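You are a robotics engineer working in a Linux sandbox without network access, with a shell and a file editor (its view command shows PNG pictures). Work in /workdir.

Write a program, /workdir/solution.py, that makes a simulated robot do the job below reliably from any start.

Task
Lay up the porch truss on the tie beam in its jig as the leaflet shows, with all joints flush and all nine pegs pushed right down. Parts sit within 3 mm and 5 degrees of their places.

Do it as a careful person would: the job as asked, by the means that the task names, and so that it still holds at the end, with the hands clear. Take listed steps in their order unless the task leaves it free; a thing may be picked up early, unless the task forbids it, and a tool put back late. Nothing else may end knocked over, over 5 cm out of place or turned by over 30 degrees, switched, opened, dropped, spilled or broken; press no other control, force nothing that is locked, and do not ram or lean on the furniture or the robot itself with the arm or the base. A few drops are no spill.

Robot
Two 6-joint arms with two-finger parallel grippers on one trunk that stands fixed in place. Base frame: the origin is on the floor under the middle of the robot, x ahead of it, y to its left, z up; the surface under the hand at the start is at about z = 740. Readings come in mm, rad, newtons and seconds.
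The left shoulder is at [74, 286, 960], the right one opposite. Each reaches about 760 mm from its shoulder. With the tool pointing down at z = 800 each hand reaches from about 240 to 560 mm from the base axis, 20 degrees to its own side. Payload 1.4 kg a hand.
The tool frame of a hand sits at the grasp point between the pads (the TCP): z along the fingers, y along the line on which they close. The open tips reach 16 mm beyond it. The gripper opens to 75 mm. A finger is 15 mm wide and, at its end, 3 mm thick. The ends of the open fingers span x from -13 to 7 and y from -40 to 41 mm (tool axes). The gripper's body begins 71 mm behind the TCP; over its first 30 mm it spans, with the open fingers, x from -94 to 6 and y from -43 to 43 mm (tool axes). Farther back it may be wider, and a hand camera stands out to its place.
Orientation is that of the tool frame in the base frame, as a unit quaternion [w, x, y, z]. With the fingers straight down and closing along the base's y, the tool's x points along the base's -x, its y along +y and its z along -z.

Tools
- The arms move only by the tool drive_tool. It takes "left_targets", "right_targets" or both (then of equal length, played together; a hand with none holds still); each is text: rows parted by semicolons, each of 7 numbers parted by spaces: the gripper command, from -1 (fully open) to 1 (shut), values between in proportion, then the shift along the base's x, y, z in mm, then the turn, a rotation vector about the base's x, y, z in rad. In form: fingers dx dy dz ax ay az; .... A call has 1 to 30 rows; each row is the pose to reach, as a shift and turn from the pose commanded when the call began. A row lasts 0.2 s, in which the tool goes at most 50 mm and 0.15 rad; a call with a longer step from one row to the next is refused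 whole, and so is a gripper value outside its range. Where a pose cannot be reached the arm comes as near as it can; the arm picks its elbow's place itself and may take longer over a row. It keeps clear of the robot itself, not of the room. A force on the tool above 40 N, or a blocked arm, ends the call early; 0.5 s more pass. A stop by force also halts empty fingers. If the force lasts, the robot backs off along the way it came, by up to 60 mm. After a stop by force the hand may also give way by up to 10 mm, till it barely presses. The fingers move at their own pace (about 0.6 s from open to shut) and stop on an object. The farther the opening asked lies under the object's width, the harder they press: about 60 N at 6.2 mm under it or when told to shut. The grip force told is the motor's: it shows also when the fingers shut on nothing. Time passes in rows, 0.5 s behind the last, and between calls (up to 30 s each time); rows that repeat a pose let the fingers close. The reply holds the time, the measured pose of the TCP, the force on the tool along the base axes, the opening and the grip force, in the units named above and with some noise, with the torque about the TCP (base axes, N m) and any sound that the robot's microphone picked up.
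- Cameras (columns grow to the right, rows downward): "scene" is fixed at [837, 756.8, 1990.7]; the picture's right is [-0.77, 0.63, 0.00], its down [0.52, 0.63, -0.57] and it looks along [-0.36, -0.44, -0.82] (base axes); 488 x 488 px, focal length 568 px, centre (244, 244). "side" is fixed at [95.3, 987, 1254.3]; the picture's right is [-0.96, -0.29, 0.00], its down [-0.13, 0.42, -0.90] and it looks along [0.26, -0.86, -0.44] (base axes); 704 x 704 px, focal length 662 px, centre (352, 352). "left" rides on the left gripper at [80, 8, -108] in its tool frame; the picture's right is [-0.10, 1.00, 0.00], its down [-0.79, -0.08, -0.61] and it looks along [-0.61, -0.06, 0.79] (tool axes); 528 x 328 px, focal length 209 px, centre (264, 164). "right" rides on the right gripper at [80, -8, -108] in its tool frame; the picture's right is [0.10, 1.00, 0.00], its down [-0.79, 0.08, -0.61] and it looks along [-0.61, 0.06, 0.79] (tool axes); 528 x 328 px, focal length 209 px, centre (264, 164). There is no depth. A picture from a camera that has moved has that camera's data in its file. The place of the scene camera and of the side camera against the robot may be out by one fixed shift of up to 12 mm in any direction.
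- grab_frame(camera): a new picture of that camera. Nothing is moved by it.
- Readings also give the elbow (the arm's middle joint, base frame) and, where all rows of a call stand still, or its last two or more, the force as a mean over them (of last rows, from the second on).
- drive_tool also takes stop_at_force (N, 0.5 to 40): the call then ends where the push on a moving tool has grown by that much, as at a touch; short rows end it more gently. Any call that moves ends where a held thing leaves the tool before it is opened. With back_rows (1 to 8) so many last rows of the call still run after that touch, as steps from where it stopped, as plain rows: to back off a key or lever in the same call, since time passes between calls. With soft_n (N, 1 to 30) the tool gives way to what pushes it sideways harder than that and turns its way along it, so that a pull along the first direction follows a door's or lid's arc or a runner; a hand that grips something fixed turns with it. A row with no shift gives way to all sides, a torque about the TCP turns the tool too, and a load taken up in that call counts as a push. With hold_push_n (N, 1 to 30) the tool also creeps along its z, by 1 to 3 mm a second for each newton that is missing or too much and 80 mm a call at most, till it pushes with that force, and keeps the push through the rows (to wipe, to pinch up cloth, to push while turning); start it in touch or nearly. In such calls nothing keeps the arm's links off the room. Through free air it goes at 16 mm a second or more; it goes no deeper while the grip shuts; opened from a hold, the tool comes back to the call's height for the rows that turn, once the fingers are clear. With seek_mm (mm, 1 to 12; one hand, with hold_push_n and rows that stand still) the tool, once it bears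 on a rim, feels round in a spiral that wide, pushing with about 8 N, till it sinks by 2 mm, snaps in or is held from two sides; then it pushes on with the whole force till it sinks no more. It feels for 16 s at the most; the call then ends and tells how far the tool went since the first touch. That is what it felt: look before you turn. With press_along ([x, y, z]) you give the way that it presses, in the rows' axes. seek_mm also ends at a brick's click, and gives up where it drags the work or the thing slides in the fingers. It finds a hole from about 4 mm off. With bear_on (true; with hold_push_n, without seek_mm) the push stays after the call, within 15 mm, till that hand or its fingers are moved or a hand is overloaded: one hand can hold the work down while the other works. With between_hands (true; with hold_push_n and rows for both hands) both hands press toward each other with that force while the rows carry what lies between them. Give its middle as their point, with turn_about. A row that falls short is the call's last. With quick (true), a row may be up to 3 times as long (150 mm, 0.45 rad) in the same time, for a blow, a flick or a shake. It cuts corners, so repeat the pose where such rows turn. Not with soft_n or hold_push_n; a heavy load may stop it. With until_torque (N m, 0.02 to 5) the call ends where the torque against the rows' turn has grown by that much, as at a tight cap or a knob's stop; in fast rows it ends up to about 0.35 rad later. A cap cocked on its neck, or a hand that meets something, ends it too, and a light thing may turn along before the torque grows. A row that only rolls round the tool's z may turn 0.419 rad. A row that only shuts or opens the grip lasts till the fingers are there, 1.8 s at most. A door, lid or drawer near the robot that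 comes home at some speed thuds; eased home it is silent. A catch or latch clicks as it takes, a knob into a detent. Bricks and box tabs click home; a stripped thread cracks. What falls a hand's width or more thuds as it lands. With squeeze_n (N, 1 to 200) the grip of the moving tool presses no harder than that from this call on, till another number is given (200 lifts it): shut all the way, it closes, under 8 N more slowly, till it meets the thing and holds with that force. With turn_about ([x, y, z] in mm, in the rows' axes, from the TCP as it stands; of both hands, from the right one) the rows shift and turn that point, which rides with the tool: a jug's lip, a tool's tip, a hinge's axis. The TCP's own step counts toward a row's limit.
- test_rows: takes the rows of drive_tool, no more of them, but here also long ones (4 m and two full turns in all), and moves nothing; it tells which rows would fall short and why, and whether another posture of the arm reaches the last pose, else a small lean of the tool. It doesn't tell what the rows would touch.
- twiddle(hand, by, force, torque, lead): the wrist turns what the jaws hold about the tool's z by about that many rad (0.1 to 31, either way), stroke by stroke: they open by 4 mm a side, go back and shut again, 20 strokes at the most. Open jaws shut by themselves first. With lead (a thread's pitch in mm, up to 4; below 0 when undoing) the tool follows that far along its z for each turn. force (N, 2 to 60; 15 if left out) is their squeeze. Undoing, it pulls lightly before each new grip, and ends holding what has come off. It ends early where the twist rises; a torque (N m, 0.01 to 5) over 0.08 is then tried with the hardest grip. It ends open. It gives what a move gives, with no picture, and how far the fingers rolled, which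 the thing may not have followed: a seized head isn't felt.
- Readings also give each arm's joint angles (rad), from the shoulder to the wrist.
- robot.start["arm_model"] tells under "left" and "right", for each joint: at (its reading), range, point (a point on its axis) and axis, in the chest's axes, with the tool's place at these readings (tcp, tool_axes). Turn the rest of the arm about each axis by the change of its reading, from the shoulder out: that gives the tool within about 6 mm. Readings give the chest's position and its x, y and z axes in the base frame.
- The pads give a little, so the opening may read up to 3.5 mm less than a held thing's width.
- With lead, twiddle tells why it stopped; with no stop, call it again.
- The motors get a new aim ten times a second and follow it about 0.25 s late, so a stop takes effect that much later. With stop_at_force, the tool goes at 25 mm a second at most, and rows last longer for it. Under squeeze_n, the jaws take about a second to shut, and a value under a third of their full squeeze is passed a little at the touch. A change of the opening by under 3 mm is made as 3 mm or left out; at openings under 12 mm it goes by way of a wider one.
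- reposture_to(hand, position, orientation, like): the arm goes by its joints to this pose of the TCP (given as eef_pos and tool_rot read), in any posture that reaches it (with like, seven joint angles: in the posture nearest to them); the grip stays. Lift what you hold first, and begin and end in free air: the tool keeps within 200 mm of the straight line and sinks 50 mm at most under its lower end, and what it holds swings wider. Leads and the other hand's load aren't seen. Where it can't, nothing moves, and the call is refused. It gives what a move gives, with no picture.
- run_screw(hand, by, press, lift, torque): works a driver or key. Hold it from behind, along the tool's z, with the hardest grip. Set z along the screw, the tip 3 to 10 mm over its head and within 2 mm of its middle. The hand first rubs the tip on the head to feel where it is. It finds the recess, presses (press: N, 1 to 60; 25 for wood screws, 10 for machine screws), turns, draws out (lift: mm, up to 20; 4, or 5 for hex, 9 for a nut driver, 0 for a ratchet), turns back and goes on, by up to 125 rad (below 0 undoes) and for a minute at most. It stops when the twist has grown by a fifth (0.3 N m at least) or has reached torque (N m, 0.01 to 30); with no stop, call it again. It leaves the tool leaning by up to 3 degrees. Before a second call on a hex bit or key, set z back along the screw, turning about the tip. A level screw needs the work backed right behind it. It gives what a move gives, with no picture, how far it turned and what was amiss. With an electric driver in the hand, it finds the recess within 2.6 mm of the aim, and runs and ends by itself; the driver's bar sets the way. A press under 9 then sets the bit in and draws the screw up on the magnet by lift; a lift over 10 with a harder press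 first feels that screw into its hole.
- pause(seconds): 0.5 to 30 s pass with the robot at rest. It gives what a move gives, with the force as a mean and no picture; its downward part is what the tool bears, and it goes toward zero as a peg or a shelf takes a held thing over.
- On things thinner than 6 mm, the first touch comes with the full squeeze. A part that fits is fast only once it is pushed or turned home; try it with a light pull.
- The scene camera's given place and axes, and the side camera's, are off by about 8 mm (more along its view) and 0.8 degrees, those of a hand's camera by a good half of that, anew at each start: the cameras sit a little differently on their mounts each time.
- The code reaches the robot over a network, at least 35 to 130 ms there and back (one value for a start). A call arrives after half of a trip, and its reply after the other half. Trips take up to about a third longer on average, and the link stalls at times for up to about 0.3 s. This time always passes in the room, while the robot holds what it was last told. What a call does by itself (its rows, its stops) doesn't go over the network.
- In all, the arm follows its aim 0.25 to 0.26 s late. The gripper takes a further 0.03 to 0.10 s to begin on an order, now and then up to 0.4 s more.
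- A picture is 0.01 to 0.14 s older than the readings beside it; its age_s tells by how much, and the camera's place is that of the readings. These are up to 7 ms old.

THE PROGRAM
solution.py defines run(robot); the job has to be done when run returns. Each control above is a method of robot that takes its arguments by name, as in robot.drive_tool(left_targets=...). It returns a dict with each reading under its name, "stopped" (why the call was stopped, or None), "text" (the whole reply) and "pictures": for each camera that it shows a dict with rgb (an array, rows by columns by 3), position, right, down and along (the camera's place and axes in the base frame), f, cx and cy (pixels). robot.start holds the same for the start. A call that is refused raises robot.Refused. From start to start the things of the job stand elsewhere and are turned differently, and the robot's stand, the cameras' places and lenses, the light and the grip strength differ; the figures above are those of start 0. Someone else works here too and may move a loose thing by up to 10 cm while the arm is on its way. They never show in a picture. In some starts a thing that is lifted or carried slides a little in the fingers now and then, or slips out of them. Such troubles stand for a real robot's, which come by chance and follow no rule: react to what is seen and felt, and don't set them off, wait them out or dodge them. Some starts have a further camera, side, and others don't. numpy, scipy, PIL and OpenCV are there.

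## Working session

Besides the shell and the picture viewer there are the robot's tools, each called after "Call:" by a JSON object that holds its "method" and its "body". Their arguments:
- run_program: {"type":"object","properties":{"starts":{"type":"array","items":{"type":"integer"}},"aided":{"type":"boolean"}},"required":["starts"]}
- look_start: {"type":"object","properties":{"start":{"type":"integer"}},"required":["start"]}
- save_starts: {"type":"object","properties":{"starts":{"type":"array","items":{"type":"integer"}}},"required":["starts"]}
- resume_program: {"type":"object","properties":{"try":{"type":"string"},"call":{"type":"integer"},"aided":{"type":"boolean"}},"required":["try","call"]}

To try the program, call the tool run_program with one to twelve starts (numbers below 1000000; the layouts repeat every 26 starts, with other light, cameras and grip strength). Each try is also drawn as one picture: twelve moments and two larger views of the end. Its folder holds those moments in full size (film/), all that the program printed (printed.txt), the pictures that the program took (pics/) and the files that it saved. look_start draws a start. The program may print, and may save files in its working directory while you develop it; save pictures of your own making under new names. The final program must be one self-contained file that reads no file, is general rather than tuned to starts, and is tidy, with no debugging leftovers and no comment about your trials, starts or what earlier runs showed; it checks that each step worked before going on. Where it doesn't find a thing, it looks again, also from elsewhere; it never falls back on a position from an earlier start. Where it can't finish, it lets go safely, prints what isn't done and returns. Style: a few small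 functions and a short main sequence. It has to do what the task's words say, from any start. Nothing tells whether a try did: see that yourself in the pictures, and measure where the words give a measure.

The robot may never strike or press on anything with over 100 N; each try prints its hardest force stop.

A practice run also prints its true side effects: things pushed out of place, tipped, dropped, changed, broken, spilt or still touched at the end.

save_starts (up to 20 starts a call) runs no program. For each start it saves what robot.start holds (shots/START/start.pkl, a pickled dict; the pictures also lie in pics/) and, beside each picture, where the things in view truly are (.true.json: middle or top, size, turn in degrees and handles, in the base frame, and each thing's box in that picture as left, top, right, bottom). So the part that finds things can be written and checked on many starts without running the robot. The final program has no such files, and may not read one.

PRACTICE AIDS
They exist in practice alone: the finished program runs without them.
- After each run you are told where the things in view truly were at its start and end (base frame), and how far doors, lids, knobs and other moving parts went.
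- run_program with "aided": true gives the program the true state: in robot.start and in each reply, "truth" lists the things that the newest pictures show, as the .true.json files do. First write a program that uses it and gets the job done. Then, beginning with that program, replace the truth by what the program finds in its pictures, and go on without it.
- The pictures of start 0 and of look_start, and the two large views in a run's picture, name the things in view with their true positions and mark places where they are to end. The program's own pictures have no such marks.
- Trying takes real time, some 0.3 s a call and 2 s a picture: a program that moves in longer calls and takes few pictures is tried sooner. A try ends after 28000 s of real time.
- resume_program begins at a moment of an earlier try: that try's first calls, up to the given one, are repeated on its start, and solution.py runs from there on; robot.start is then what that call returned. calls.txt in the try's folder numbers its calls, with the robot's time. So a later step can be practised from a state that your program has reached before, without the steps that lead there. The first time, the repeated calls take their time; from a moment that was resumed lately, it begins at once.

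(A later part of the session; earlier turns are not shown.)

```bash
cd /workdir; cat src/a_shapes.py src/b_sight.py
```

```text
"""Lay up the porch truss in its jig: king post, rafters, struts, cleats, then nine pegs.

Lengths are in mm and angles in rad; a pose is a 4 x 4 matrix. The timbers are drawn in the truss's own
axes (origin under the tie beam's middle hole, x to the apex, y to the left), so that a timber is in
its place when its pose equals the jig's.
"""
from functools import lru_cache
from itertools import islice, product

import cv2
import numpy as np
from numpy.linalg import inv, norm, solve
from scipy.spatial.transform import Rotation

R2 = np.sqrt(2)
UP = np.array([0, 0, 1.])
TABLE, BOARD, THICK = 740., 9., 30.


# ---------------------------------------------------------------- poses

def pose(at=(0, 0, 0), turn=(0, 0, 0)):
    m = np.eye(4)
    m[:3, :3], m[:3, 3] = cv2.Rodrigues(np.array(turn, float))[0], at
    return m


def apply(m, points):
    return np.asarray(points, float) @ m[:3, :3].T + m[:3, 3]


def nudged(m, step, pivot=None):
    """The pose shifted by step[:3] and turned by step[3:] about the pivot."""
    pivot = m[:3, 3] if pivot is None else pivot
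    return pose(pivot + step[:3], step[3:]) @ pose(-pivot) @ m


def step_to(m, goal, pivot=None):
    """The step that nudges a pose onto the goal."""
    pivot = m[:3, 3] if pivot is None else pivot
    change = goal @ inv(m)
    return np.r_[apply(change, pivot) - pivot, cv2.Rodrigues(change[:3, :3])[0][:, 0]]


def raised(m, height):
    return pose(UP * height) @ m


def hand_pose(at, facing, lean=0., roll=0.):
    """Fingers down, the camera behind them as seen along `facing`; their tips swung ahead and to the left."""
    return pose(at, UP * facing) @ pose(turn=(roll, 0, 0)) @ pose(turn=(0, np.pi - lean, 0))


def heading(m):
    return np.arctan2(m[1, 0], m[0, 0])


def facing_of(tool):
    return np.arctan2(-tool[0, 1], tool[1, 1])


def wrapped(angle):
    return (angle + np.pi) % (2 * np.pi) - np.pi


# ---------------------------------------------------------------- shapes

def circle(x, y, radius, count=16):
    return [(x + radius * np.cos(a), y + radius * np.sin(a)) for a in np.arange(count) * 2 * np.pi / count]


class Shape:
    """A solid made of upright prisms (outline, bottom, top), with points along its edges and hole rims.

    A hold is a way to take it: (x, y, direction along the pads, width, depth of the fingertips, cost)."""
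    CELL = .4

    def __init__(self, prisms, holes=(), holds=(), radius=0):
        self.prisms, self.holes, self.holds, self.radius = prisms, holes, holds, radius
        corners = np.array([(*p, z) for outline, *ends in prisms for p in outline for z in ends], float)
        self.low, self.high = corners.min(0), corners.max(0)
        self.middle = (self.low + self.high) / 2
        self.levels = np.unique(corners[:, 2])
        columns, rows = ((self.high - self.low)[:2] / self.CELL).astype(int) + 10
        self.filled = np.zeros((len(self.levels) + 1, rows, columns), np.uint8)
        for outline, bottom, top in prisms:
            cells = np.round(((outline - self.low[:2]) / self.CELL + 4.5) * 16).astype(np.int32)
            for k in np.flatnonzero((self.levels > bottom) & (self.levels <= top)):
                cv2.fillPoly(self.filled[k], [cells], 1, shift=4)
        self.points, self.tangents = self.trace()

    def inside(self, points):
        cell = ((points[..., :2] - self.low[:2]) / self.CELL + 5).astype(int)
        cell = np.clip(cell, 0, np.array(self.filled.shape[:0:-1]) - 1)
        return self.filled[np.searchsorted(self.levels, points[..., 2]), cell[..., 1], cell[..., 0]] > 0

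    def trace(self):
        def sample(lines):
            rows = [(*(a + (b - a) * t), *((b - a) / norm(b - a))) for a, b in np.array(lines, float)
                    for n in [max(1, int(norm(b - a) / 2.5))] for t in (np.arange(n) + .5) / n]
            return np.hsplit(np.reshape(rows, (-1, 6)), 2)

        def ring(outline, z):
            return [((*a, z), (*b, z)) for a, b in zip(outline, outline[1:] + outline[:1])]

        flat, along = sample([line for outline, *ends in self.prisms for z in ends for line in ring(outline, z)])
        across = np.cross(along, UP)
        edge = sum(self.inside(flat + .8 * (i * across + j * UP)) for i, j in product((1, -1), repeat=2)) % 2 == 1
        upright, up = sample([((*p, bottom), (*p, top)) for outline, bottom, top in self.prisms for p in outline])
        around = sum(self.inside(upright + (*p, 0)) for p in circle(0, 0, 2, 24))
        corner = (abs(around - 12) > 1) & (around < 22) & (self.radius == 0)
        rims, round_ = sample([line for x, y, z in self.holes for line in ring(circle(x, y, 6.5, 24), z)])
        return np.r_[flat[edge], upright[corner], rims], np.r_[along[edge], up[corner], round_]

    def edges(self, eye):
        """Edge points and their directions; for a round shape also its outline as seen from the eye."""
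        if not self.radius:
            return self.points, self.tangents
        side = np.cross(eye, UP) / norm(eye[:2]) * self.radius
        lines = np.array([s * side + z * UP for s in (1, -1) for z in np.arange(PEG_TIP, PEG_LENGTH, 1.5)])
        top = self.points[:, 2] == PEG_LENGTH
        return np.r_[self.points[top], lines], np.r_[self.tangents[top], np.tile(UP, (len(lines), 1))]

    def hides(self, points, eye):
        ray = (eye - points) / norm(eye - points, axis=1, keepdims=True)
        ray /= np.maximum(abs(ray[:, 2:]), .35)
        reach = np.array([1.2, 2.5, 4.5, 7, 10, 14, 18, 23, 28, 34, 42, 52])[:, None]
        return self.inside(points[:, None] + ray[:, None] * reach).any(1)

    def mirrored(self):
        return Shape(mirror(self.prisms), [(x, -y, z) for x, y, z in self.holes],
                     [(x, -y, -direction, *rest) for x, y, direction, *rest in self.holds])


def mirror(prisms):
    return [([(x, -y) for x, y in outline], bottom, top) for outline, bottom, top in prisms]


def both_sides(half):
    return half + [(x, -y) for x, y in half[::-1] if y]


def box(x0, x1, y0, y1):
    return [(x0, y0), (x1, y0), (x1, y1), (x0, y1)]


def on_rafter(along, out):
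    """A point given along the left rafter from its foot hole, and outward from its middle line."""
    return (along + out) / R2, 230 + (out - along) / R2


PEG_LENGTH, PEG_TIP = 55., 6.
LOWER, UPPER = (0, 15), (15, THICK)
TIE_HALF = [([(-19, 27.5), (19, 27.5), (19, 183.4), (-19, 221.4)], *UPPER),
            ([(-19, 276.6), (19, 238.6), (19, 292), (-19, 292)], *UPPER),
            (box(19.5, 37.4, 118.2, 161.8), 0, 12), (box(-37.4, -19.5, 118.2, 161.8), 0, 12)]
JIG = Shape(TIE_HALF + mirror(TIE_HALF) + [(box(-19, 19, -292, 292), *LOWER),
                                           (both_sides([(-62, 312), (0, 312), (288, 24)]), -BOARD, 0)],
            [(0, 0, 15), (0, 230, 15), (0, -230, 15)])
POST_FOOT, POST_HEAD = [(-46, 14.6), (-33.6, 27)], [(266, 27), (284, 0)]
POST = Shape([(both_sides(POST_FOOT + [(57.3, 27), (30.3, 0)]), *UPPER),
              (both_sides([(73.7, 0), (100.7, 27), (175.5, 27), (202.5, 0)]), *UPPER),
              (both_sides([(257.5, 0), (230.5, 27)] + POST_HEAD), *UPPER),
              (both_sides(POST_FOOT + [(-19.5, 27)]), *LOWER), (both_sides([(19.5, 27)] + POST_HEAD), *LOWER)],
             [(0, 0, THICK), (66, 14, 15), (66, -14, 15), (216, 14, 15), (216, -14, 15)],
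             [(x, 0, 0, 54, 21, cost) for x, cost in ((125, 0), (160, .5))])
SOCKET = [on_rafter(133.4 + s, out) for s, out in ((8.5, 19), (12.5, 6.5), (-12.5, 6.5), (-8.5, 19))]
TAIL = [on_rafter(-52, 19), on_rafter(-52, -19)]
RAFTER = Shape([(TAIL + [on_rafter(183.9, -19), on_rafter(183.9, 19)] + SOCKET, *UPPER),
                ([on_rafter(214.9, 19), on_rafter(214.9, -19), (202.8, .35), (256.5, .35)], *UPPER),
                (TAIL + [(-19.5, 222.6), (-19.5, 276.4)], *LOWER),
                ([(19.5, 237.4), (19.5, 183.6), (175.7, 27.4), (229.5, 27.4)] + SOCKET, *LOWER)],
               [(0, 230, THICK), (216, 14, THICK), (141, 89, 15)],
               [(*on_rafter(s, 0), -np.pi / 4, 38, 21, cost) for s, cost in ((160, 0), (108, .5), (70, 2))])
STRUT = Shape([([(31.3, .4), (73.5, .4), on_rafter(214.3, 18.9), on_rafter(184.5, 18.9)], *UPPER),
               ([(58.4, 27.5), (100.6, 27.5), on_rafter(214.3, -19.5), on_rafter(184.5, -19.5)], *LOWER)],
              [(66, 14, THICK), (141, 89, THICK)],
              [(52 + t / R2, t / R2, np.pi / 4, 30, 16, cost) for t, cost in ((84, 0), (50, 1), (110, 1))])
CLEAT = Shape([(both_sides([(-12.4, 11.8), (0, 7.7), (0, 20.9), (24.4, 13)]), 0, THICK)],
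              holds=[(6, 0, np.pi / 2, 36.8, 12, 0), (0, 0, 0, 41.8, 18, 2)])
RACK = Shape([(box(-56, 56, -56, 56), 0, 32)])
LEAFLET = Shape([(box(0, 6, -210, 210), -2, 0)])
PEG = Shape([(circle(0, 0, 6.1), PEG_TIP, PEG_LENGTH)], radius=6,
            holds=[(0, 0, direction, 12, 18, 0) for direction in np.arange(8) * np.pi / 8])


# ---------------------------------------------------------------- sight

# A finger's outline as its own camera sees it: tool x, distance out from the pad, tool z.
FINGER = np.array([(-40.3, 1.4, -26), (-8.1, -.2, 11.5), (5.3, 0, 15.6), (6.4, 2.6, 15.2), (6.8, 7.4, -12.5),
                   (6.9, 17.5, -37)])
STAND_FRONT, STAND_SIDE, STAND_TOP = 170., 455., 872.


class Thing:
    """A part with its pose: in the base frame, or in the tool frame of the arm that holds it."""

    def __init__(self, name, shape):
        self.name, self.shape, self.pose, self.holder = name, shape, None, None

    def place(self):
        return self.holder.tool() @ self.pose if self.holder else self.pose

    def middle(self):
        return apply(self.place(), self.shape.middle)


class View:
    """One picture from a hand's camera."""

    def __init__(self, picture, opening):
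        self.image = cv2.GaussianBlur(picture['rgb'].astype(np.float32) ** 1.5 / 16, (0, 0), .6)
        self.focal, self.centre = picture['f'], np.array([picture['cx'], picture['cy']])
        self.camera, self.opening = pose(picture['position']), opening
        self.camera[:3, :3] = Rotation.from_matrix(
            np.transpose([picture[axis] for axis in ('right', 'down', 'along')])).as_matrix()

    def project(self, points):
        """Pixels of points that are given in the camera's axes."""
        return points[..., :2] / np.maximum(points[..., 2:], 1) * self.focal + self.centre

    def at(self, pixels, image=None):
        pixels = (pixels - .5).astype(np.float32)
        return cv2.remap(self.image if image is None else image, pixels[..., 0], pixels[..., 1], cv2.INTER_LINEAR)

    def mask_gripper(self, mount):
        self.free = np.zeros(self.image.shape[:2], np.uint8)
        self.free[3:-3, 3:-3] = 1
        finger = np.r_[FINGER, [(7, 29, -50), (7, 29, -62), (-80, 1, -62)]] + (0, self.opening / 2, 0)
        body = [(8, y * (self.opening / 2 + 29), z) for y in (1, -1) for z in (-58, -70)]
        for part in (finger, finger * (1, -1, 1), body + [(8, y, -100) for y in (50, -50)]):
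            outline = cv2.convexHull(self.project(apply(inv(mount), part)).astype(np.int32))
            cv2.fillPoly(self.free, [outline], 0)
            cv2.polylines(self.free, [outline], True, 0, 6)

    def takes_in(self, points, camera):
        """Which points of the base frame are in the picture, near enough and clear of the gripper and the stand."""
        ray = camera[:3, 3] - points
        at_stand = points + ray * (STAND_TOP - points[..., 2:]) / ray[..., 2:]
        hidden = (at_stand[..., 0] < STAND_FRONT + 8) & (abs(at_stand[..., 1]) < STAND_SIDE + 8)
        seen = apply(inv(camera), points)
        free = self.at(self.project(seen).reshape(len(seen), -1, 2), self.free).reshape(hidden.shape) > 0
        return free & ~hidden & (seen[..., 2] > 30) & (norm(ray, axis=-1) < 520)

    def worth(self, points, camera):
        """How many of the points a picture takes in, and from how near."""
        return np.mean(self.takes_in(points, camera)) ** 2 / norm(points - camera[:3, 3], axis=1).mean()

    def match(self, points, tangents, reach):
        """Look across each edge point for an edge in the picture.

        Gives its offset in pixels, its weight, and the pixels it moves for a mm that the point moves."""
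        pixels = self.project(points)
        along = self.project(points + tangents) - pixels
        length = norm(along, axis=1, keepdims=True)
        along, across = along / length, along[:, ::-1] * (1, -1) / length
        offsets = np.arange(-np.ceil(reach) - 1.5, np.ceil(reach) + 1.6, .5)
        line = pixels[:, None] + offsets[:, None] * across[:, None]
        profile = sum(self.at(line + k * along[:, None]) for k in (-1, 0, 1)) / 3
        slope = norm(profile[:, 2:] - profile[:, :-2], axis=2)
        before, peak, after = slope[:, :-2], slope[:, 1:-1], slope[:, 2:]
        contrast = peak / (1.5 * norm(profile[:, 2:-2], axis=2) + 16)
        where = offsets[2:-2] + .25 * (before - after) / np.minimum(before - 2 * peak + after, -1e-6)
        weight = np.where((peak >= before) & (peak > after) & (contrast > .04), contrast / (contrast + .12), 0)
        best = np.arange(len(points)), np.argmax(weight * np.exp(-1.4 * (where / reach) ** 2), 1)
        gain = np.c_[across, -(across * points[:, :2]).sum(1) / points[:, 2]] * self.focal / points[:, 2:]
        return where[best], weight[best] * np.minimum(1, length[:, 0]), gain


def robust_step(slopes, offsets, weights, reach, prior, pull):
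    """Least squares with a prior, in which matches that disagree with the rest lose their say."""
    step = np.zeros(slopes.shape[1])
    for share in (1.3, 1, .7, .5, .5):
        say = weights * np.maximum(0, 1 - ((offsets - slopes @ step) / max(1.2, reach * share)) ** 2) ** 2
        say = say * min(1, (2.5 / reach) ** 2)
        known = slopes.T @ (slopes * say[:, None])
        step = solve(known + prior, slopes.T @ (say * offsets) + pull)
    return step, known


def weakest(normals, agrees):
    """The share of edge points that agree with the picture, among those that face the way for which it is least."""
    normals = np.r_[normals / (norm(normals, axis=1, keepdims=True) + 1e-9), 2 * np.eye(2)]
    agrees = np.r_[agrees, [agrees.mean()] * 2]
    return np.linalg.eigvals(solve(normals.T @ normals, normals.T * agrees @ normals)).real.min()


def visible_edges(view, camera, things, places):
    """For each thing, those of its edge points that nothing hides from the camera."""
    eye, found = camera[:3, 3], {}
    for thing in things:
        points, tangents = thing.shape.edges(apply(inv(places[thing]), eye))
        there = apply(places[thing], points)
        keep = view.takes_in(there, camera)
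        for other, place in places.items():
            local = apply(inv(place), there)
            near = keep & (norm(local - np.clip(local, other.shape.low, other.shape.high), axis=1) < 110)
            if other is not thing or not thing.shape.radius:
                keep[near] = ~other.shape.hides(local[near], apply(inv(place), eye))
        if keep.sum() >= 12:
            found[thing] = points[keep], tangents[keep]
    return found


class Fit:
    """The camera's pose and those of some things, fitted to the edges in one picture.

    `change` holds a step for the tool and one for each thing; `spread` is its covariance beforehand."""

    def __init__(self, view, arm, things, others, spread, change, reaches):
        self.things, self.change, prior = things, change.copy(), inv(spread)
        self.known, self.support, self.count, rows = prior * 0, {}, {}, []
        expected = arm.true(view.read)
        for k, reach in enumerate(reaches):
            tool = nudged(expected, self.change[:6])
            camera, places = tool @ arm.mount, {other: other.place() for other in others}
            for thing, step in zip(things, self.change[6:].reshape(-1, 6)):
                own = nudged(thing.pose, step, apply(thing.pose, thing.shape.middle))
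                places[thing] = tool @ own if thing.holder else own
            if k in (0, len(reaches) - 3):
                self.edges = visible_edges(view, camera, things, places)
            if not self.edges:
                break
            rows = [self.rows(view, tool, camera, thing, places[thing], reach) for thing in self.edges]
            step, self.known = robust_step(*map(np.concatenate, zip(*rows)), reach, prior, -prior @ self.change)
            self.change += step
        self.camera, self.places, self.score = camera, places, -self.change @ prior @ self.change / 2
        for thing, (slopes, offsets, weights) in zip(self.edges, rows):
            agrees = np.exp(-(offsets - slopes @ step) ** 2) * (weights > 0)
            self.support[thing] = weakest(slopes[:, 6 + 6 * things.index(thing):][:, :2], agrees)
            self.count[thing], self.score = len(agrees), self.score + (agrees - .4).sum()
        self.confirmed = [thing for thing in self.edges if self.support[thing] > .52]
        self.good = [thing for thing in self.edges if self.support[thing] > .66]

    def rows(self, view, tool, camera, thing, place, reach):
        points, tangents = self.edges[thing]
        seen = inv(camera) @ place
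        offsets, weights, gain = view.match(apply(seen, points), tangents @ seen[:3, :3].T, reach)
        slopes, column = np.zeros((len(points), len(self.change))), 6 + 6 * self.things.index(thing)
        gain, there = gain @ camera[:3, :3].T, apply(place, points)
        turning = np.cross(there - apply(place, thing.shape.middle), gain)
        if thing.holder:
            slopes[:, column:column + 6] = np.c_[gain @ tool[:3, :3], turning @ tool[:3, :3]]
        else:
            slopes[:, column:column + 6] = np.c_[gain, turning]
            slopes[:, :6] = -np.c_[gain, np.cross(there - tool[:3, 3], gain)]
        return slopes, offsets, weights


def find_mount(views, mount):
    """Where the camera truly sits on the hand, from the outline of the open fingers."""
    view = views[0]
    view_image, view.image = view.image, np.percentile([v.image for v in views], 85, axis=0).astype(np.float32)
    lines = [(a, b, side) for side in (1, -1) for f in [(FINGER + (0, view.opening / 2, 0)) * (1, side, 1)]
             for a, b in zip(f, f[1:])]
    points, tangents = np.hsplit(np.array([(*(a + (b - a) * t), *((b - a) / norm(b - a) * side))
                                           for a, b, side in lines for n in [int(norm(b - a) / 1.5) + 1]
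                                           for t in (np.arange(n) + .5) / n]), 2)
    seen = apply(inv(mount), points)
    along = view.project(seen + tangents @ mount[:3, :3]) - view.project(seen)
    across = 2 * along[:, ::-1] * (1, -1) / norm(along, axis=1, keepdims=True)
    shifts = np.mgrid[-18:19:1.3, -12:13:1., -20:21:1.3].reshape(3, -1).T
    pixels = view.project(seen - (shifts @ mount[:3, :3])[:, None])
    light = np.log(cv2.GaussianBlur(view.image.mean(2), (0, 0), 1) + 6) / 1.5
    contrast = np.clip(view.at(pixels + across, light) - view.at(pixels - across, light), -.4, .4).mean(1)
    nominal, mount = mount, pose(shifts[np.argmax(abs(contrast))]) @ mount
    prior = np.diag(np.repeat([8, .004], 3) ** -2.)
    for reach in (3, 2, 2):
        offsets, weights, gain = view.match(apply(inv(mount), points), tangents @ mount[:3, :3], reach)
        gain = gain @ mount[:3, :3].T
        slopes = -np.c_[gain, np.cross(points - mount[:3, 3], gain)]
        mount = nudged(mount, robust_step(slopes, offsets, 4 * weights, reach, prior, prior @ step_to(mount, nominal))[0])
    view.image = view_image
    return mount


class Mosaic:
    """The edges in some pictures, laid on a level plane as a complex map whose angle is twice their direction."""

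    def __init__(self, views, height, low, high, cell=3.):
        grid = np.dstack(np.meshgrid(*(np.arange(a, b, cell / 2) for a, b in zip(low, high)), [height]))
        field, cover = 0, 1e-3
        for view in views:
            seen = apply(inv(view.camera), grid)
            light = np.log(view.at(view.project(seen)) + 8) / cell
            edges = ((np.gradient(light, axis=1) + 1j * np.gradient(light, axis=0)) ** 2).mean(2)
            weight = view.takes_in(grid, view.camera) * (200 / norm(seen, axis=2)) ** 4
            field, cover = field - weight * edges / (abs(edges) + .03 ** 2), cover + weight
        field = np.dstack([(field / cover).real, (field / cover).imag]).astype(np.float32)
        self.field, self.grid = cv2.GaussianBlur(field, (0, 0), 1.5)[::2, ::2], grid[::2, ::2]
        self.views, self.cell = views, cell

    def places(self, shape, allowed=True, turn_range=np.pi, count=5):
        """The poses on the floor z = 0 at which the top edges of a shape show best."""
        top = (shape.points[:, 2] == shape.high[2]) | (shape.points[:, 2] == 0) & (shape is JIG)
        points, tangents = (shape.points[top] - shape.middle) @ (1, 1j, 0), shape.tangents[top] @ (1, 1j, 0)
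        half = int(abs(points).max() / self.cell) + 2
        field, best, best_turn = np.pad(self.field, ((half, half), (half, half), (0, 0))), -1, 0
        for turn in np.arange(-turn_range, turn_range, min(.1, 2 / half, turn_range / 3)):
            cells = np.round(points * np.exp(1j * turn) / self.cell) + half * (1 + 1j)
            kernel = np.zeros((2 * half + 1,) * 2, np.complex64)
            np.add.at(kernel, (cells.imag.astype(int), cells.real.astype(int)), (tangents * np.exp(1j * turn)) ** 2)
            score = cv2.matchTemplate(field, np.dstack([kernel.real, kernel.imag]), cv2.TM_CCORR) * allowed
            best, best_turn = np.maximum(best, score), np.where(score > best, turn, best_turn)
        peaks = zip(*np.nonzero((best == cv2.dilate(best, np.ones((7, 7)))) & (best > 0)))
        return [pose(self.grid[peak] * (1, 1, 0), UP * best_turn[peak]) @ pose(-shape.middle * (1, 1, 0))
                for peak in sorted(peaks, key=lambda peak: -best[peak])[:count]]
```

```bash
cd /workdir; cat src/c_arm.py src/d_scene.py
```

```text
# ---------------------------------------------------------------- arms

AXES = np.array([(0, 0, 1), (0, 1, 0), (0, 1, 0), (0, 1, 0), (1, 0, 0), (0, 0, 1.)])
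LINKS = np.array([(20, 0, 0), (0, 0, 264), (0, 0, 252.2), (0, 0, 73.8), (0, 0, 166.7), (43.2, 0, 0)])
LIMITS = np.array([(-2.5, 2.5), (-1.53, 2.05), (0, 2.81), (-1.29, 1.776), (-1.53, 1.53), (-2.059, 2.059)])
FULL_OPENING = 75.


class Trouble(Exception):
    """A step did not work."""


class Arm:
    """An arm, with what is known of how its true pose departs from its readings."""

    def __init__(self, robot, name):
        self.robot, self.name, self.side = robot, name, 1 if name == 'left' else -1
        self.base = np.array([60, 300 * self.side, 960.])
        self.note(robot.start)
        self.aim = self.read
        self.nominal_mount = self.mount = inv(self.read) @ View(robot.start['pictures'][name], 0).camera
        self.faults, self.play, self.grip, self.load = np.zeros(17), np.zeros(6), FULL_OPENING, None

    def note(self, reply):
        self.read = pose(reply[self.name + '_eef_pos'],
                         Rotation.from_quat(np.roll(reply[self.name + '_tool_rot'], -1)).as_rotvec())
        self.opening, self.force = reply[self.name + '_width'], np.array(reply[self.name + '_ft_force'])

    def chain(self, joints):
        frames = [pose(self.base)]
        for axis, angle, link in zip(AXES, joints, LINKS):
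            frames.append(frames[-1] @ pose(turn=axis * angle) @ pose(link))
        return frames

    def joints(self, tool):
        """Joint angles for a tool pose; beyond the reach, the elbow's is the shortfall, below zero."""
        wrist = apply(tool, -LINKS[4] - LINKS[5]) - self.base
        swing = np.arctan2(wrist[1], wrist[0])
        out = np.array([np.cos(swing), np.sin(swing), 0])
        pitch = np.arctan2(tool[:3, 2] @ out, tool[2, 2]) % (2 * np.pi)
        far, high = wrist @ out - 20 - 73.8 * np.sin(pitch), wrist[2] - 73.8 * np.cos(pitch)
        bend = (far ** 2 + high ** 2 - 264 ** 2 - 252.2 ** 2) / (2 * 264 * 252.2)
        elbow = np.arccos(max(bend, -1)) if bend < 1 else 1 - bend
        shoulder = np.arctan2(far, high) - np.arctan2(252.2 * np.sin(elbow), 264 + 252.2 * np.cos(elbow))
        x, y, _ = (out * np.cos(pitch) - UP * np.sin(pitch)) @ tool[:3, :3]
        return np.array([swing, shoulder, elbow, pitch - shoulder - elbow,
                         np.arcsin(tool[:3, 2] @ np.cross(out, UP)), np.arctan2(-y, x)])

    def leverage(self, read):
        """How errors of the six joints, of the base's tilt, of the hand's place and of the base's move the tool."""
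        frames = np.array(self.chain(self.joints(read)))
        axes = np.r_[np.einsum('nij,nj->ni', frames[:6, :3, :3], AXES), np.eye(2, 3), read[:3, :3].T]
        pivots = np.r_[frames[:6, :3, 3], [self.base] * 2, [read[:3, 3]] * 3]
        return np.r_[np.c_[np.cross(axes, read[:3, 3] - pivots), axes], np.c_[read[:3, :3].T, np.zeros((3, 3))],
                     np.eye(3, 6)].T

    def true(self, read):
        return nudged(read, self.leverage(read) @ self.faults)

    def tool(self):
        """The tool's true pose, with the play that the last picture showed."""
        return nudged(self.true(self.read), self.play)

    def reading_for(self, tool):
        return nudged(tool, -self.leverage(tool) @ self.faults - self.play)

    def slack(self, tool):
        """How far the nearest joint is from its end at this true pose."""
        joints = self.joints(self.reading_for(tool))
        return min(*(joints - LIMITS[:, 0] - (0, 0, .2, 0, 0, 0)), *(LIMITS[:, 1] - joints))

    def send(self, readings, **how):
        """Play rows that should end in these readings; tells why the robot stopped early, if it did."""
        rows = ';'.join(' '.join(f'{v:.4f}' for v in (1 - 2 * self.grip / FULL_OPENING, *step_to(self.aim, reading)))
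                        for reading in readings)
        reply = self.robot.drive_tool(**{self.name + '_targets': rows}, **how)
        self.note(reply)
        self.aim = self.read if reply['stopped'] else readings[-1]
        return reply['stopped']

    def follow(self, path, trim=1., **how):
        """Go along true poses, making up the share `trim` of what the hand fell short of its last aim."""
        self.aim = nudged(self.aim, trim * step_to(self.aim, self.read))
        readings = [self.reading_for(tool) for tool in path]
        for k in range(0, len(path), 22):
            if stopped := self.send(readings[k:k + 22], **how):
                return stopped

    def move(self, goal, pace=.5, trim=1., **how):
        """Go on to a pose near by."""
        return self.follow(self.arc(nudged(self.true(self.aim), self.play), goal, pace=pace), trim, **how)

        self.grip = opening
        self.send([self.aim] * 4)

    def arc(self, start, goal, inward=0., upward=0., pace=1.):
        """Poses along an arc about the arm's base, on which the wrist keeps within its range."""
        def polar(tool):
            x, y = tool[:2, 3] - self.base[:2]
            swing = np.arctan2(y, x)
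            return np.array([swing, np.hypot(x, y), tool[2, 3], swing + wrapped(facing_of(tool) - swing)])

        first, change = polar(start), polar(goal) - polar(start)
        tilt = step_to(start, pose(turn=-UP * change[3]) @ goal)[3:]
        length = norm(change[:3] * (first[1] + max(change[1], 0), 1, 1)) + 2 * np.hypot(inward, upward)
        count = int(max(length / 26, (abs(change[3]) + norm(tilt)) / .085) / pace) + 1
        path = []
        for t in (1 - np.cos(np.pi * np.arange(1, count + 1) / count)) / 2:
            swing, radius, z, _ = first + t * change + np.sqrt(4 * t * (1 - t)) * np.array([0, -inward, upward, 0])
            path.append(pose(turn=UP * t * change[3]) @ pose(turn=t * tilt) @ start)
            path[-1][:3, 3] = *(self.base[:2] + radius * np.array([np.cos(swing), np.sin(swing)])), z
        return path

    def station(self, swing, radius, z, lean=0., twist=0.):
        """A pose given about the arm's own base; a swing above zero is outward."""
        swing *= self.side
        at = *(self.base[:2] + radius * np.array([np.cos(swing), np.sin(swing)])), z
        return hand_pose(at, swing + twist * self.side, lean)

    def picture(self):
        view = View(self.robot.grab_frame(camera=self.name)['pictures'][self.name], self.opening)
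        view.arm, view.read = self, view.camera @ inv(self.nominal_mount)
        self.read = view.read
        view.camera = self.tool() @ self.mount
        view.mask_gripper(self.mount)
        return view


# ---------------------------------------------------------------- what is where

FAULT_DOUBT = np.array([.012, .02, .02, .03, .03, .05, .004, .012, .004, .004, .004, 2, 2, 3, 7, 4, 3])
PLAY_DOUBT = np.array([.003, .004, .004, .005, .007, .004, 0, 0, .001, .001, .001, .5, .5, .5, .3, .3, .3])
FINE, WIDE = (7, 5, 3, 2, 2), (20, 14, 10, 7, 5, 3, 2, 2)
CHANCE = np.random.default_rng(0)


def lying(shift, turn):
    """Doubt about a thing that lies flat."""
    return [shift, shift, .1, .001, .001, turn]


class Scene:
    """A Kalman filter over the arms' faults and the poses of all things."""

    def __init__(self, arms, things):
        self.arms, self.probe, self.leaflet = arms, Thing("probe", None), None
        self.things = things = things + [self.probe]
        sizes = [len(FAULT_DOUBT)] * len(arms) + [6] * len(things)
        self.slot = dict(zip(arms + things, np.split(np.arange(sum(sizes)), np.cumsum(sizes))))
        self.spread = np.diag(np.r_[np.tile(FAULT_DOUBT, len(arms)), np.ones(6 * len(things))] ** 2)

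    def put(self, thing, place, doubt, holder=None):
        """Start afresh on a thing, from this pose in the base frame."""
        thing.holder, thing.pose = holder, inv(holder.tool()) @ place if holder else place
        slot = self.slot[thing]
        self.spread[slot], self.spread[:, slot] = 0, 0
        self.loosen(thing, doubt)

    def loosen(self, thing, doubt):
        slot = self.slot[thing]
        self.spread[slot, slot] += np.square(doubt)

    def known(self):
        return [thing for thing in self.things if thing.pose is not None]

    def fit(self, arm, view, things, tries=1, reaches=FINE, start=None):
        """The best fit of a picture; what it does not confirm is tried again from elsewhere. Nothing is taken over."""
        lever = arm.leverage(view.read)
        link = np.zeros((6 + 6 * len(things), len(self.spread)))
        link[:6, self.slot[arm]] = lever
        for k, thing in enumerate(things):
            link[6 + 6 * k + np.arange(6), self.slot[thing]] = 1
        spread = link @ self.spread @ link.T
        spread[:6, :6] += lever * PLAY_DOUBT ** 2 @ lever.T
        others = [thing for thing in self.known() if thing not in things]
        best = Fit(view, arm, things, others, spread, np.zeros(len(spread)) if start is None else start, reaches)
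        for _ in range(tries - 1):
            if len(best.good) == len(best.edges):
                break
            keep = np.repeat([any(not t.holder for t in best.good)] + [t in best.good for t in things], 6)
            start = np.where(keep, best.change, np.linalg.cholesky(spread) @ CHANCE.normal(size=len(spread)))
            best = max(best, Fit(view, arm, things, others, spread, start, reaches), key=lambda fit: fit.score)
        best.link, best.spread = link, spread
        return best

    def study(self, arm, view, tries=4, reaches=FINE, start=None):
        """Take over what a picture confirms of the known things, and tell which those are."""
        things = self.known()
        fit = self.fit(arm, view, things, tries, reaches, start)
        if len(fit.confirmed) < len(fit.edges):
            start = fit.change[np.repeat([True] + [thing in fit.confirmed for thing in things], 6)]
            fit = self.fit(arm, view, [thing for thing in things if thing in fit.confirmed], 1, FINE[2:], start)
        self.accept(arm, fit)
        view.camera, self.last = fit.camera, fit
        return fit.confirmed

    def look(self, arm):
        return self.study(arm, arm.picture())

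    def check(self, views, shape, place, doubt, reaches=FINE):
        """How well the pictures bear out a shape near this pose, and the best of their fits."""
        probe, points = self.probe, apply(place, shape.points[::4])
        probe.shape = shape
        self.put(probe, place, doubt)
        nearest = sorted(views, key=lambda view: -view.worth(points, view.camera))[:3]
        fits = [self.fit(view.arm, view, [probe], 3, reaches) for view in nearest]
        probe.pose, counts = None, np.array([fit.count.get(probe, 0) for fit in fits])
        support = counts @ [fit.support.get(probe, 0) for fit in fits] / (counts.sum() + 20)
        return support, max(fits, key=lambda fit: fit.score)

    def accept(self, arm, fit):
        prior = inv(fit.spread)
        gain = self.spread @ fit.link.T @ prior
        self.spread = self.spread - gain @ (fit.spread - inv(prior + fit.known)) @ gain.T
        self.spread = (self.spread + self.spread.T) / 2
        change = gain @ fit.change
        for owner, slot in self.slot.items():
            if isinstance(owner, Arm):
                owner.faults = owner.faults + change[slot]
            elif owner.pose is not None:
                owner.pose = nudged(owner.pose, change[slot], apply(owner.pose, owner.shape.middle))
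        arm.play = fit.change[:6] - fit.link[:6] @ change
```

```bash
cd /workdir; cat src/e_plan.py src/f_find.py
```

```text
# ---------------------------------------------------------------- room to move

class Relief:
    """The heights of all that stands in the room, seen from above in cells of 1 mm."""
    CORNER, SIZE = np.array([-100, -1000]), (2000, 1100)

    def __init__(self, scene, without=()):
        blocks = [(box(-100, STAND_FRONT + 4, -STAND_SIDE - 4, STAND_SIDE + 4), STAND_TOP)]
        blocks += [(circle(60, y, 75), 1100) for y in (300, -300)]
        blocks += [(apply(scene.leaflet, [(*p, 0) for p in box(x - 3, 170, -218, 218)])[:, :2], TABLE + 1.73 * x + 9)
                   for x in range(0, 160, 5)]
        for thing in scene.known():
            if not thing.holder and thing not in without:
                for outline, *ends in thing.shape.prisms:
                    corners = apply(thing.pose, [(*p, z) for z in ends[::-1] for p in outline])
                    flat = corners[:, :2].astype(np.float32)
                    upright = thing.pose[2, 2] > .998
                    blocks.append((flat[:len(outline)] if upright else cv2.convexHull(flat)[:, 0], corners[:, 2].max()))
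        self.grown = {0: np.full(self.SIZE, TABLE, np.float32)}
        for outline, top in sorted(blocks, key=lambda block: block[1]):
            cv2.fillPoly(self.grown[0], [np.round((outline - self.CORNER) * 4).astype(np.int32)], float(top), shift=2)

    def under(self, points, margin=0):
        """The greatest height within the margin of each point."""
        if margin not in self.grown:
            disc = cv2.getStructuringElement(cv2.MORPH_ELLIPSE, (2 * margin + 1,) * 2)
            self.grown[margin] = cv2.dilate(self.grown[0], disc)
        cell = np.clip(points[..., :2] - self.CORNER + .5, 0, np.subtract(self.SIZE[::-1], 1)).astype(int)
        return self.grown[margin][cell[..., 1], cell[..., 0]]

    def headroom(self, points, margin):
        return (points[:, 2] - self.under(points, margin)).min()


@lru_cache
def hand_points(opening):
    """Points on the outside of the fingers, the gripper's body and the camera, in the tool frame."""
    finger = [(x, side * (opening / 2 + out), z) for z in (16, 11, 6, 0, -6, -12, -20, -30, -45, -60)
              for x in np.linspace(max(-8.1 - .86 * (11.5 - z), -70), 7, 7) for side in (1, -1)
              for out in (0, np.interp(z, FINGER[:2:-1, 2], FINGER[:2:-1, 1], left=28))]
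    body = [(x, y * half, z) for x in np.linspace(-96, 8, 8) for y in np.linspace(-1, 1, 7)
            for half, z in ((46, -70), (55, -100), (55, -150))]
    camera = [(86 + x, y, -116 + z) for x, z in circle(0, 0, 28) for y in (-26, -9, 9, 26)]
    return np.array(finger + body + camera)


class Grip:
    """A way for an arm to hold a thing; `tool` is the tool's pose in the thing's own axes."""

    def __init__(self, arm, shape, hold, turned, lean, roll):
        x, y, direction, self.width, depth, cost = hold
        self.arm, self.lean, self.roll, self.cost = arm, lean, roll, cost + 6 * lean ** 2 + 40 * roll ** 2
        tip = np.array([x, y, shape.high[2] - (17 if roll else depth)])
        self.tool, self.closed = (hand_pose(tip, direction + turned, lean, r) @ pose((0, 0, -15)) for r in (roll, 0))

    def rating(self, relief, place, gap, taking):
        """The cost of this grip on a thing at this pose, with so much gap at each finger."""
        tool = place @ (self.tool if taking else self.closed)
        slack = min(self.arm.slack(raised(tool, height)) for height in (0, 60))
        if slack < .06:
            return np.inf
        points = apply(tool, hand_points(min(self.width + 2 * gap, FULL_OPENING)))
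        tight = next((cost for margin, cost in ((7, 0), (4, .7), (2, 2)) if relief.headroom(points, margin) > 2), np.inf)
        return tight + 6 * max(0, .35 - slack) + self.cost / 2


def grips_on(arms, shape):
    return [Grip(arm, shape, *way) for arm in arms for way in
            product(shape.holds, (0, np.pi), (0, .15, .3, .45, .6, -.15, -.3), (0,) if shape.radius else (0, .17, -.17, .34, -.34))]


def resting_places(relief, shape):
    """Level, free places between the two arms, the nearest to both first."""
    feet = shape.points[shape.points[:, 2] == 0]
    feet = (feet[::len(feet) // 12] + shape.middle * (1, 1, 0)) / 2
    for x, y in sorted(product(range(240, 520, 14), range(-150, 151, 14)), key=lambda p: np.hypot(p[0] - 60, abs(p[1]) + 300)):
        for turn in np.arange(16) * np.pi / 8:
            place = pose((x, y, 0), UP * turn) @ pose(-shape.middle * (1, 1, 0))
            floor = relief.under(apply(place, shape.points[::2]), 7).max()
            if floor < TABLE + 42 and relief.under(apply(place, feet), 0).min() > floor - 1:
                yield resting(raised(place, floor), shape)


def plan(scene, thing, seat, spares):
    """The grip to take a thing with, the seat to bring it to, and its turn there if it is round.

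    Where no one grip serves, that seat is a resting place (for a peg, a spare hole) to take it anew from."""
    relief, grips, round_ = Relief(scene, [thing]), grips_on(scene.arms, thing.shape), thing.shape.radius
    takes = {grip: grip.rating(relief, thing.pose, 7, True) for grip in grips}
    fits = {grip: max(grip.rating(relief, seat.place() @ seat.strokes[k], 3, False) for k in (1, -1)) + grip.cost
            for grip in grips if grip.cost < 2.5}

    def twins(grip):
        return [g for g in fits if g is grip or round_ and (g.arm, g.lean) == (grip.arm, grip.lean)]

    options = [(takes[grip] + fits[twin], grip, twin, seat) for grip in fits for twin in twins(grip)]
    firsts, seconds = (sorted((g for g in cost if cost[g] < np.inf), key=cost.get)[:6] for cost in (takes, fits))
    if firsts and seconds and min(cost for cost, *_ in options) > takes[firsts[0]] + fits[seconds[0]] + RELAY_COST:
        for stop in spares if round_ else islice(resting_places(relief, thing.shape), 300):
            first = min(((takes[g] + twin.rating(relief, stop.place(), 4, False), g, twin)
                         for g in firsts for twin in twins(g) or [g]), key=lambda option: option[0])
            if first[0] < np.inf:
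                second = min(fits[g] + twin.rating(relief, stop.place(), 7, True) for g in seconds for twin in twins(g))
                options.append((first[0] + second + RELAY_COST, *first[1:], stop))
    cost, grip, twin, stop = min(options, key=lambda option: option[0])
    if cost == np.inf:
        raise Trouble(f'there is no way to bring the {thing.name} to its place')
    return grip, stop, twin.closed @ inv(grip.closed)


def travel(scene, arm, goal):
    """Lift clear, swing over on a way that is free, and come down to the goal."""
    relief, start = Relief(scene), arm.tool()
    points = np.vstack([hand_points(round(opening)) for opening in (arm.opening, max(arm.grip, 12))]
                       + [apply(arm.load.pose, arm.load.shape.points[::2])] if arm.load else
                       [hand_points(round(arm.opening)), hand_points(round(arm.grip))])
    ends = [next((raised(end, up) for up in range(0, 70, 5) if relief.headroom(apply(raised(end, up), points), 14) > 8),
                 raised(end, 60)) for end in (start, goal)]

    def risk(way):
        path = arm.arc(*ends, *way, pace=.5)
        swept = np.vstack([apply(tool, points) for tool in path])
        room = sum(min(0, relief.headroom(swept, margin) - margin / 2) / margin ** 2 for margin in (4, 9, 16))
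        return -room + 30 * max(0, .03 - min(map(arm.slack, path[::-3]))) + np.hypot(*way) * 1e-5

    ways = [(0, 0)] if risk((0, 0)) == 0 else product((0, 50, 110, -50), (0, 25, 55, 100, 150))
    path = arm.arc(*ends, *min(ways, key=risk)) + arm.arc(ends[1], goal, pace=.6)
    if stopped := (ends[0][2, 3] > start[2, 3] and arm.move(ends[0], .6, 0)) or arm.follow(path):
        raise Trouble(f'the {arm.name} arm was stopped on its way: {stopped}')


def lookout(scene, points, avoid=None):
    """The arm and pose from which these points are best seen."""
    relief, middle, options = Relief(scene), points.mean(0), []
    for arm, facing, back, z, lean in product(scene.arms, np.arange(12) * np.pi / 6, (-40, 20, 80, 160),
                                              (850, 900, 950), (-.12, .1, .35)):
        tool = hand_pose((*(middle[:2] - back * np.array([np.cos(facing), np.sin(facing)])), z), facing, lean)
        if avoid is None or abs(wrapped(facing - facing_of(avoid))) > .9:
            options.append((arm.open_view.worth(points, tool @ arm.mount), arm, tool))
    for _, arm, tool in sorted(options, key=lambda option: -option[0]):
        if arm.slack(tool) > .1 and relief.headroom(apply(tool, hand_points(FULL_OPENING)), 16) > 20:
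            return arm, tool
    raise Trouble('no place to look from')


RELAY_COST = 3


# ---------------------------------------------------------------- finding things

# Where each hand looks from at first: swing, radius, height, lean, twist. The last is also where it waits.
STATIONS = [(-.85, 330, 960, -.14, .6), (-.95, 380, 900, -.1, .3), (-.6, 340, 930, -.1, -.5), (-.55, 430, 900, 0, .2),
            (-.1, 430, 900, 0, 0), (-.2, 300, 960, -.14, 0), (.35, 290, 940, -.1, -1.7), (.3, 420, 900, 0, -.2),
            (0, 300, 940, -.1, 1.4), (.75, 400, 900, -.1, -.3), (.8, 330, 940, -.1, .6), (.95, 300, 950, -.1, 0)]
TABLE_AREA = np.array([150, -820]), np.array([800, 760])


def take_turn(scene, arm):
    """Get the other arm out of this one's way."""
    for other in scene.arms:
        wait = other.station(*STATIONS[-1])
        if other is not arm and norm(step_to(other.tool(), wait)[:3]) > 30:
            travel(scene, other, wait)


def calibrate(scene, arm):
    """Look round with one hand, and learn from its fingers and from the jig where its camera truly is."""
    views, jig = [], scene.jig
    for station in STATIONS:
        arm.follow(arm.arc(arm.tool(), arm.station(*station)))
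        views.append(arm.picture())
    arm.mount, arm.open_view = find_mount(views, arm.mount), views[0]
    for view in views:
        view.camera = view.read @ arm.mount
        view.mask_gripper(arm.mount)
    for first in views[:6]:
        places = Mosaic([first], TABLE + BOARD + THICK, (150, -560), (720, 560), 5.).places(JIG, turn_range=.25)
        support, fit = max((scene.check([first], JIG, raised(place, TABLE + BOARD), lying(30, .05), WIDE)
                            for place in places), key=lambda option: option[1].score)
        log('jig', support, fit.score)
        if support > .62 and fit.score > 100:
            break
    else:
        raise Trouble('the jig was not found')
    if jig.pose is None:
        scene.put(jig, fit.places[scene.probe], lying(30, .05))
    camera = jig.pose @ inv(fit.places[scene.probe]) @ fit.camera
    scene.study(arm, first, start=np.r_[step_to(first.read, camera @ inv(arm.mount)), np.zeros(6)])
    for view in views:
        if view is not first:
            scene.study(arm, view, 12, WIDE)
    return views


def search(scene, mosaic, things, level=TABLE):
    """Which of these things the pictures show best where nothing else lies: (support, thing, pose)."""
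    relief, found = Relief(scene, things), [(0, None, None)]
    allowed = abs(relief.under(mosaic.grid, 4) - level) < 11
    for thing in things:
        for place in mosaic.places(thing.shape, allowed):
            place = raised(place, relief.under(apply(place, thing.shape.middle)))
            support, fit = scene.check(mosaic.views, thing.shape, place, rough(thing))
            found.append((support, thing, fit.places[scene.probe]))
    return max(found, key=lambda option: option[0])


def rough(thing):
    return lying(3, 4 / norm(thing.shape.high - thing.shape.low))


def close_views(scene, points):
    """Two pictures of these points from different sides."""
    views, tool = [], None
    for _ in range(2):
        arm, tool = lookout(scene, points, tool)
        take_turn(scene, arm)
        arm.grip = FULL_OPENING
        travel(scene, arm, tool)
        views.append(arm.picture())
        scene.study(arm, views[-1])
    return views


def locate(scene, thing, place):
    """Note where a thing has been found; the pegs that are in the rack go with it."""
    scene.put(thing, place, rough(thing))
    if thing is scene.rack:
        for peg, at in scene.racked.items():
            scene.put(peg, place @ pose((*at, 7.5)), lying(3, .001))


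def survey(scene):
    """Find the jig, the leaflet and all the parts."""
    views = [view for arm in scene.arms for view in calibrate(scene, arm)]
    foot = apply(scene.jig.pose, (385, 0, 0))[:2]
    scene.leaflet = raised(Mosaic(views, TABLE, foot - (45, 300), foot + (45, 300), 2.).places(LEAFLET, True, .09)[0], TABLE)
    mosaic = Mosaic(views, TABLE + THICK, *TABLE_AREA)
    for kind in ([scene.post], scene.rafters, [scene.rack], scene.struts, scene.cleats):
        while missing := list({thing.shape: thing for thing in kind if thing.pose is None}.values()):
            support, thing, place = search(scene, mosaic, missing)
            if support < .45:
                raise Trouble(f'the {missing[0].name} was not found')
            if kind is scene.struts:
                points = apply(place, thing.shape.points[::4])
                near = Mosaic(close_views(scene, points), TABLE + THICK, points[:, :2].min(0) - 30, points[:, :2].max(0) + 30)
                support, thing, place = search(scene, near, missing)
            log('found', thing.name, support)
            locate(scene, thing, place)
    for view in views:
        scene.study(view.arm, view)
    scene.cleats.sort(key=lambda cleat: -cleat.pose[1, 3])


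def find_again(scene, thing):
    """Look for a thing round about where it last was."""
    if thing in scene.racked:
        thing = scene.rack
    was, middle = thing.pose, thing.middle()
    for lost in [thing] + list(scene.racked) * (thing is scene.rack):
        lost.pose = None
    views = []
    for radius in (60, 130):
        views += close_views(scene, np.array([(*p, middle[2]) for p in circle(*middle[:2], radius)]))
        support, _, place = search(scene, Mosaic(views, TABLE + THICK, middle[:2] - 330, middle[:2] + 330), [thing])
        log('again', thing.name, support)
        if support > .6:
            if thing is scene.rack:
                place = min((place @ pose(turn=UP * k * np.pi / 2) for k in range(4)), key=lambda m: norm(step_to(was, m)[3:]))
            locate(scene, thing, place)
            for view in views:
                scene.study(view.arm, view)
            return
    raise Trouble(f'the {thing.name} is lost')
```

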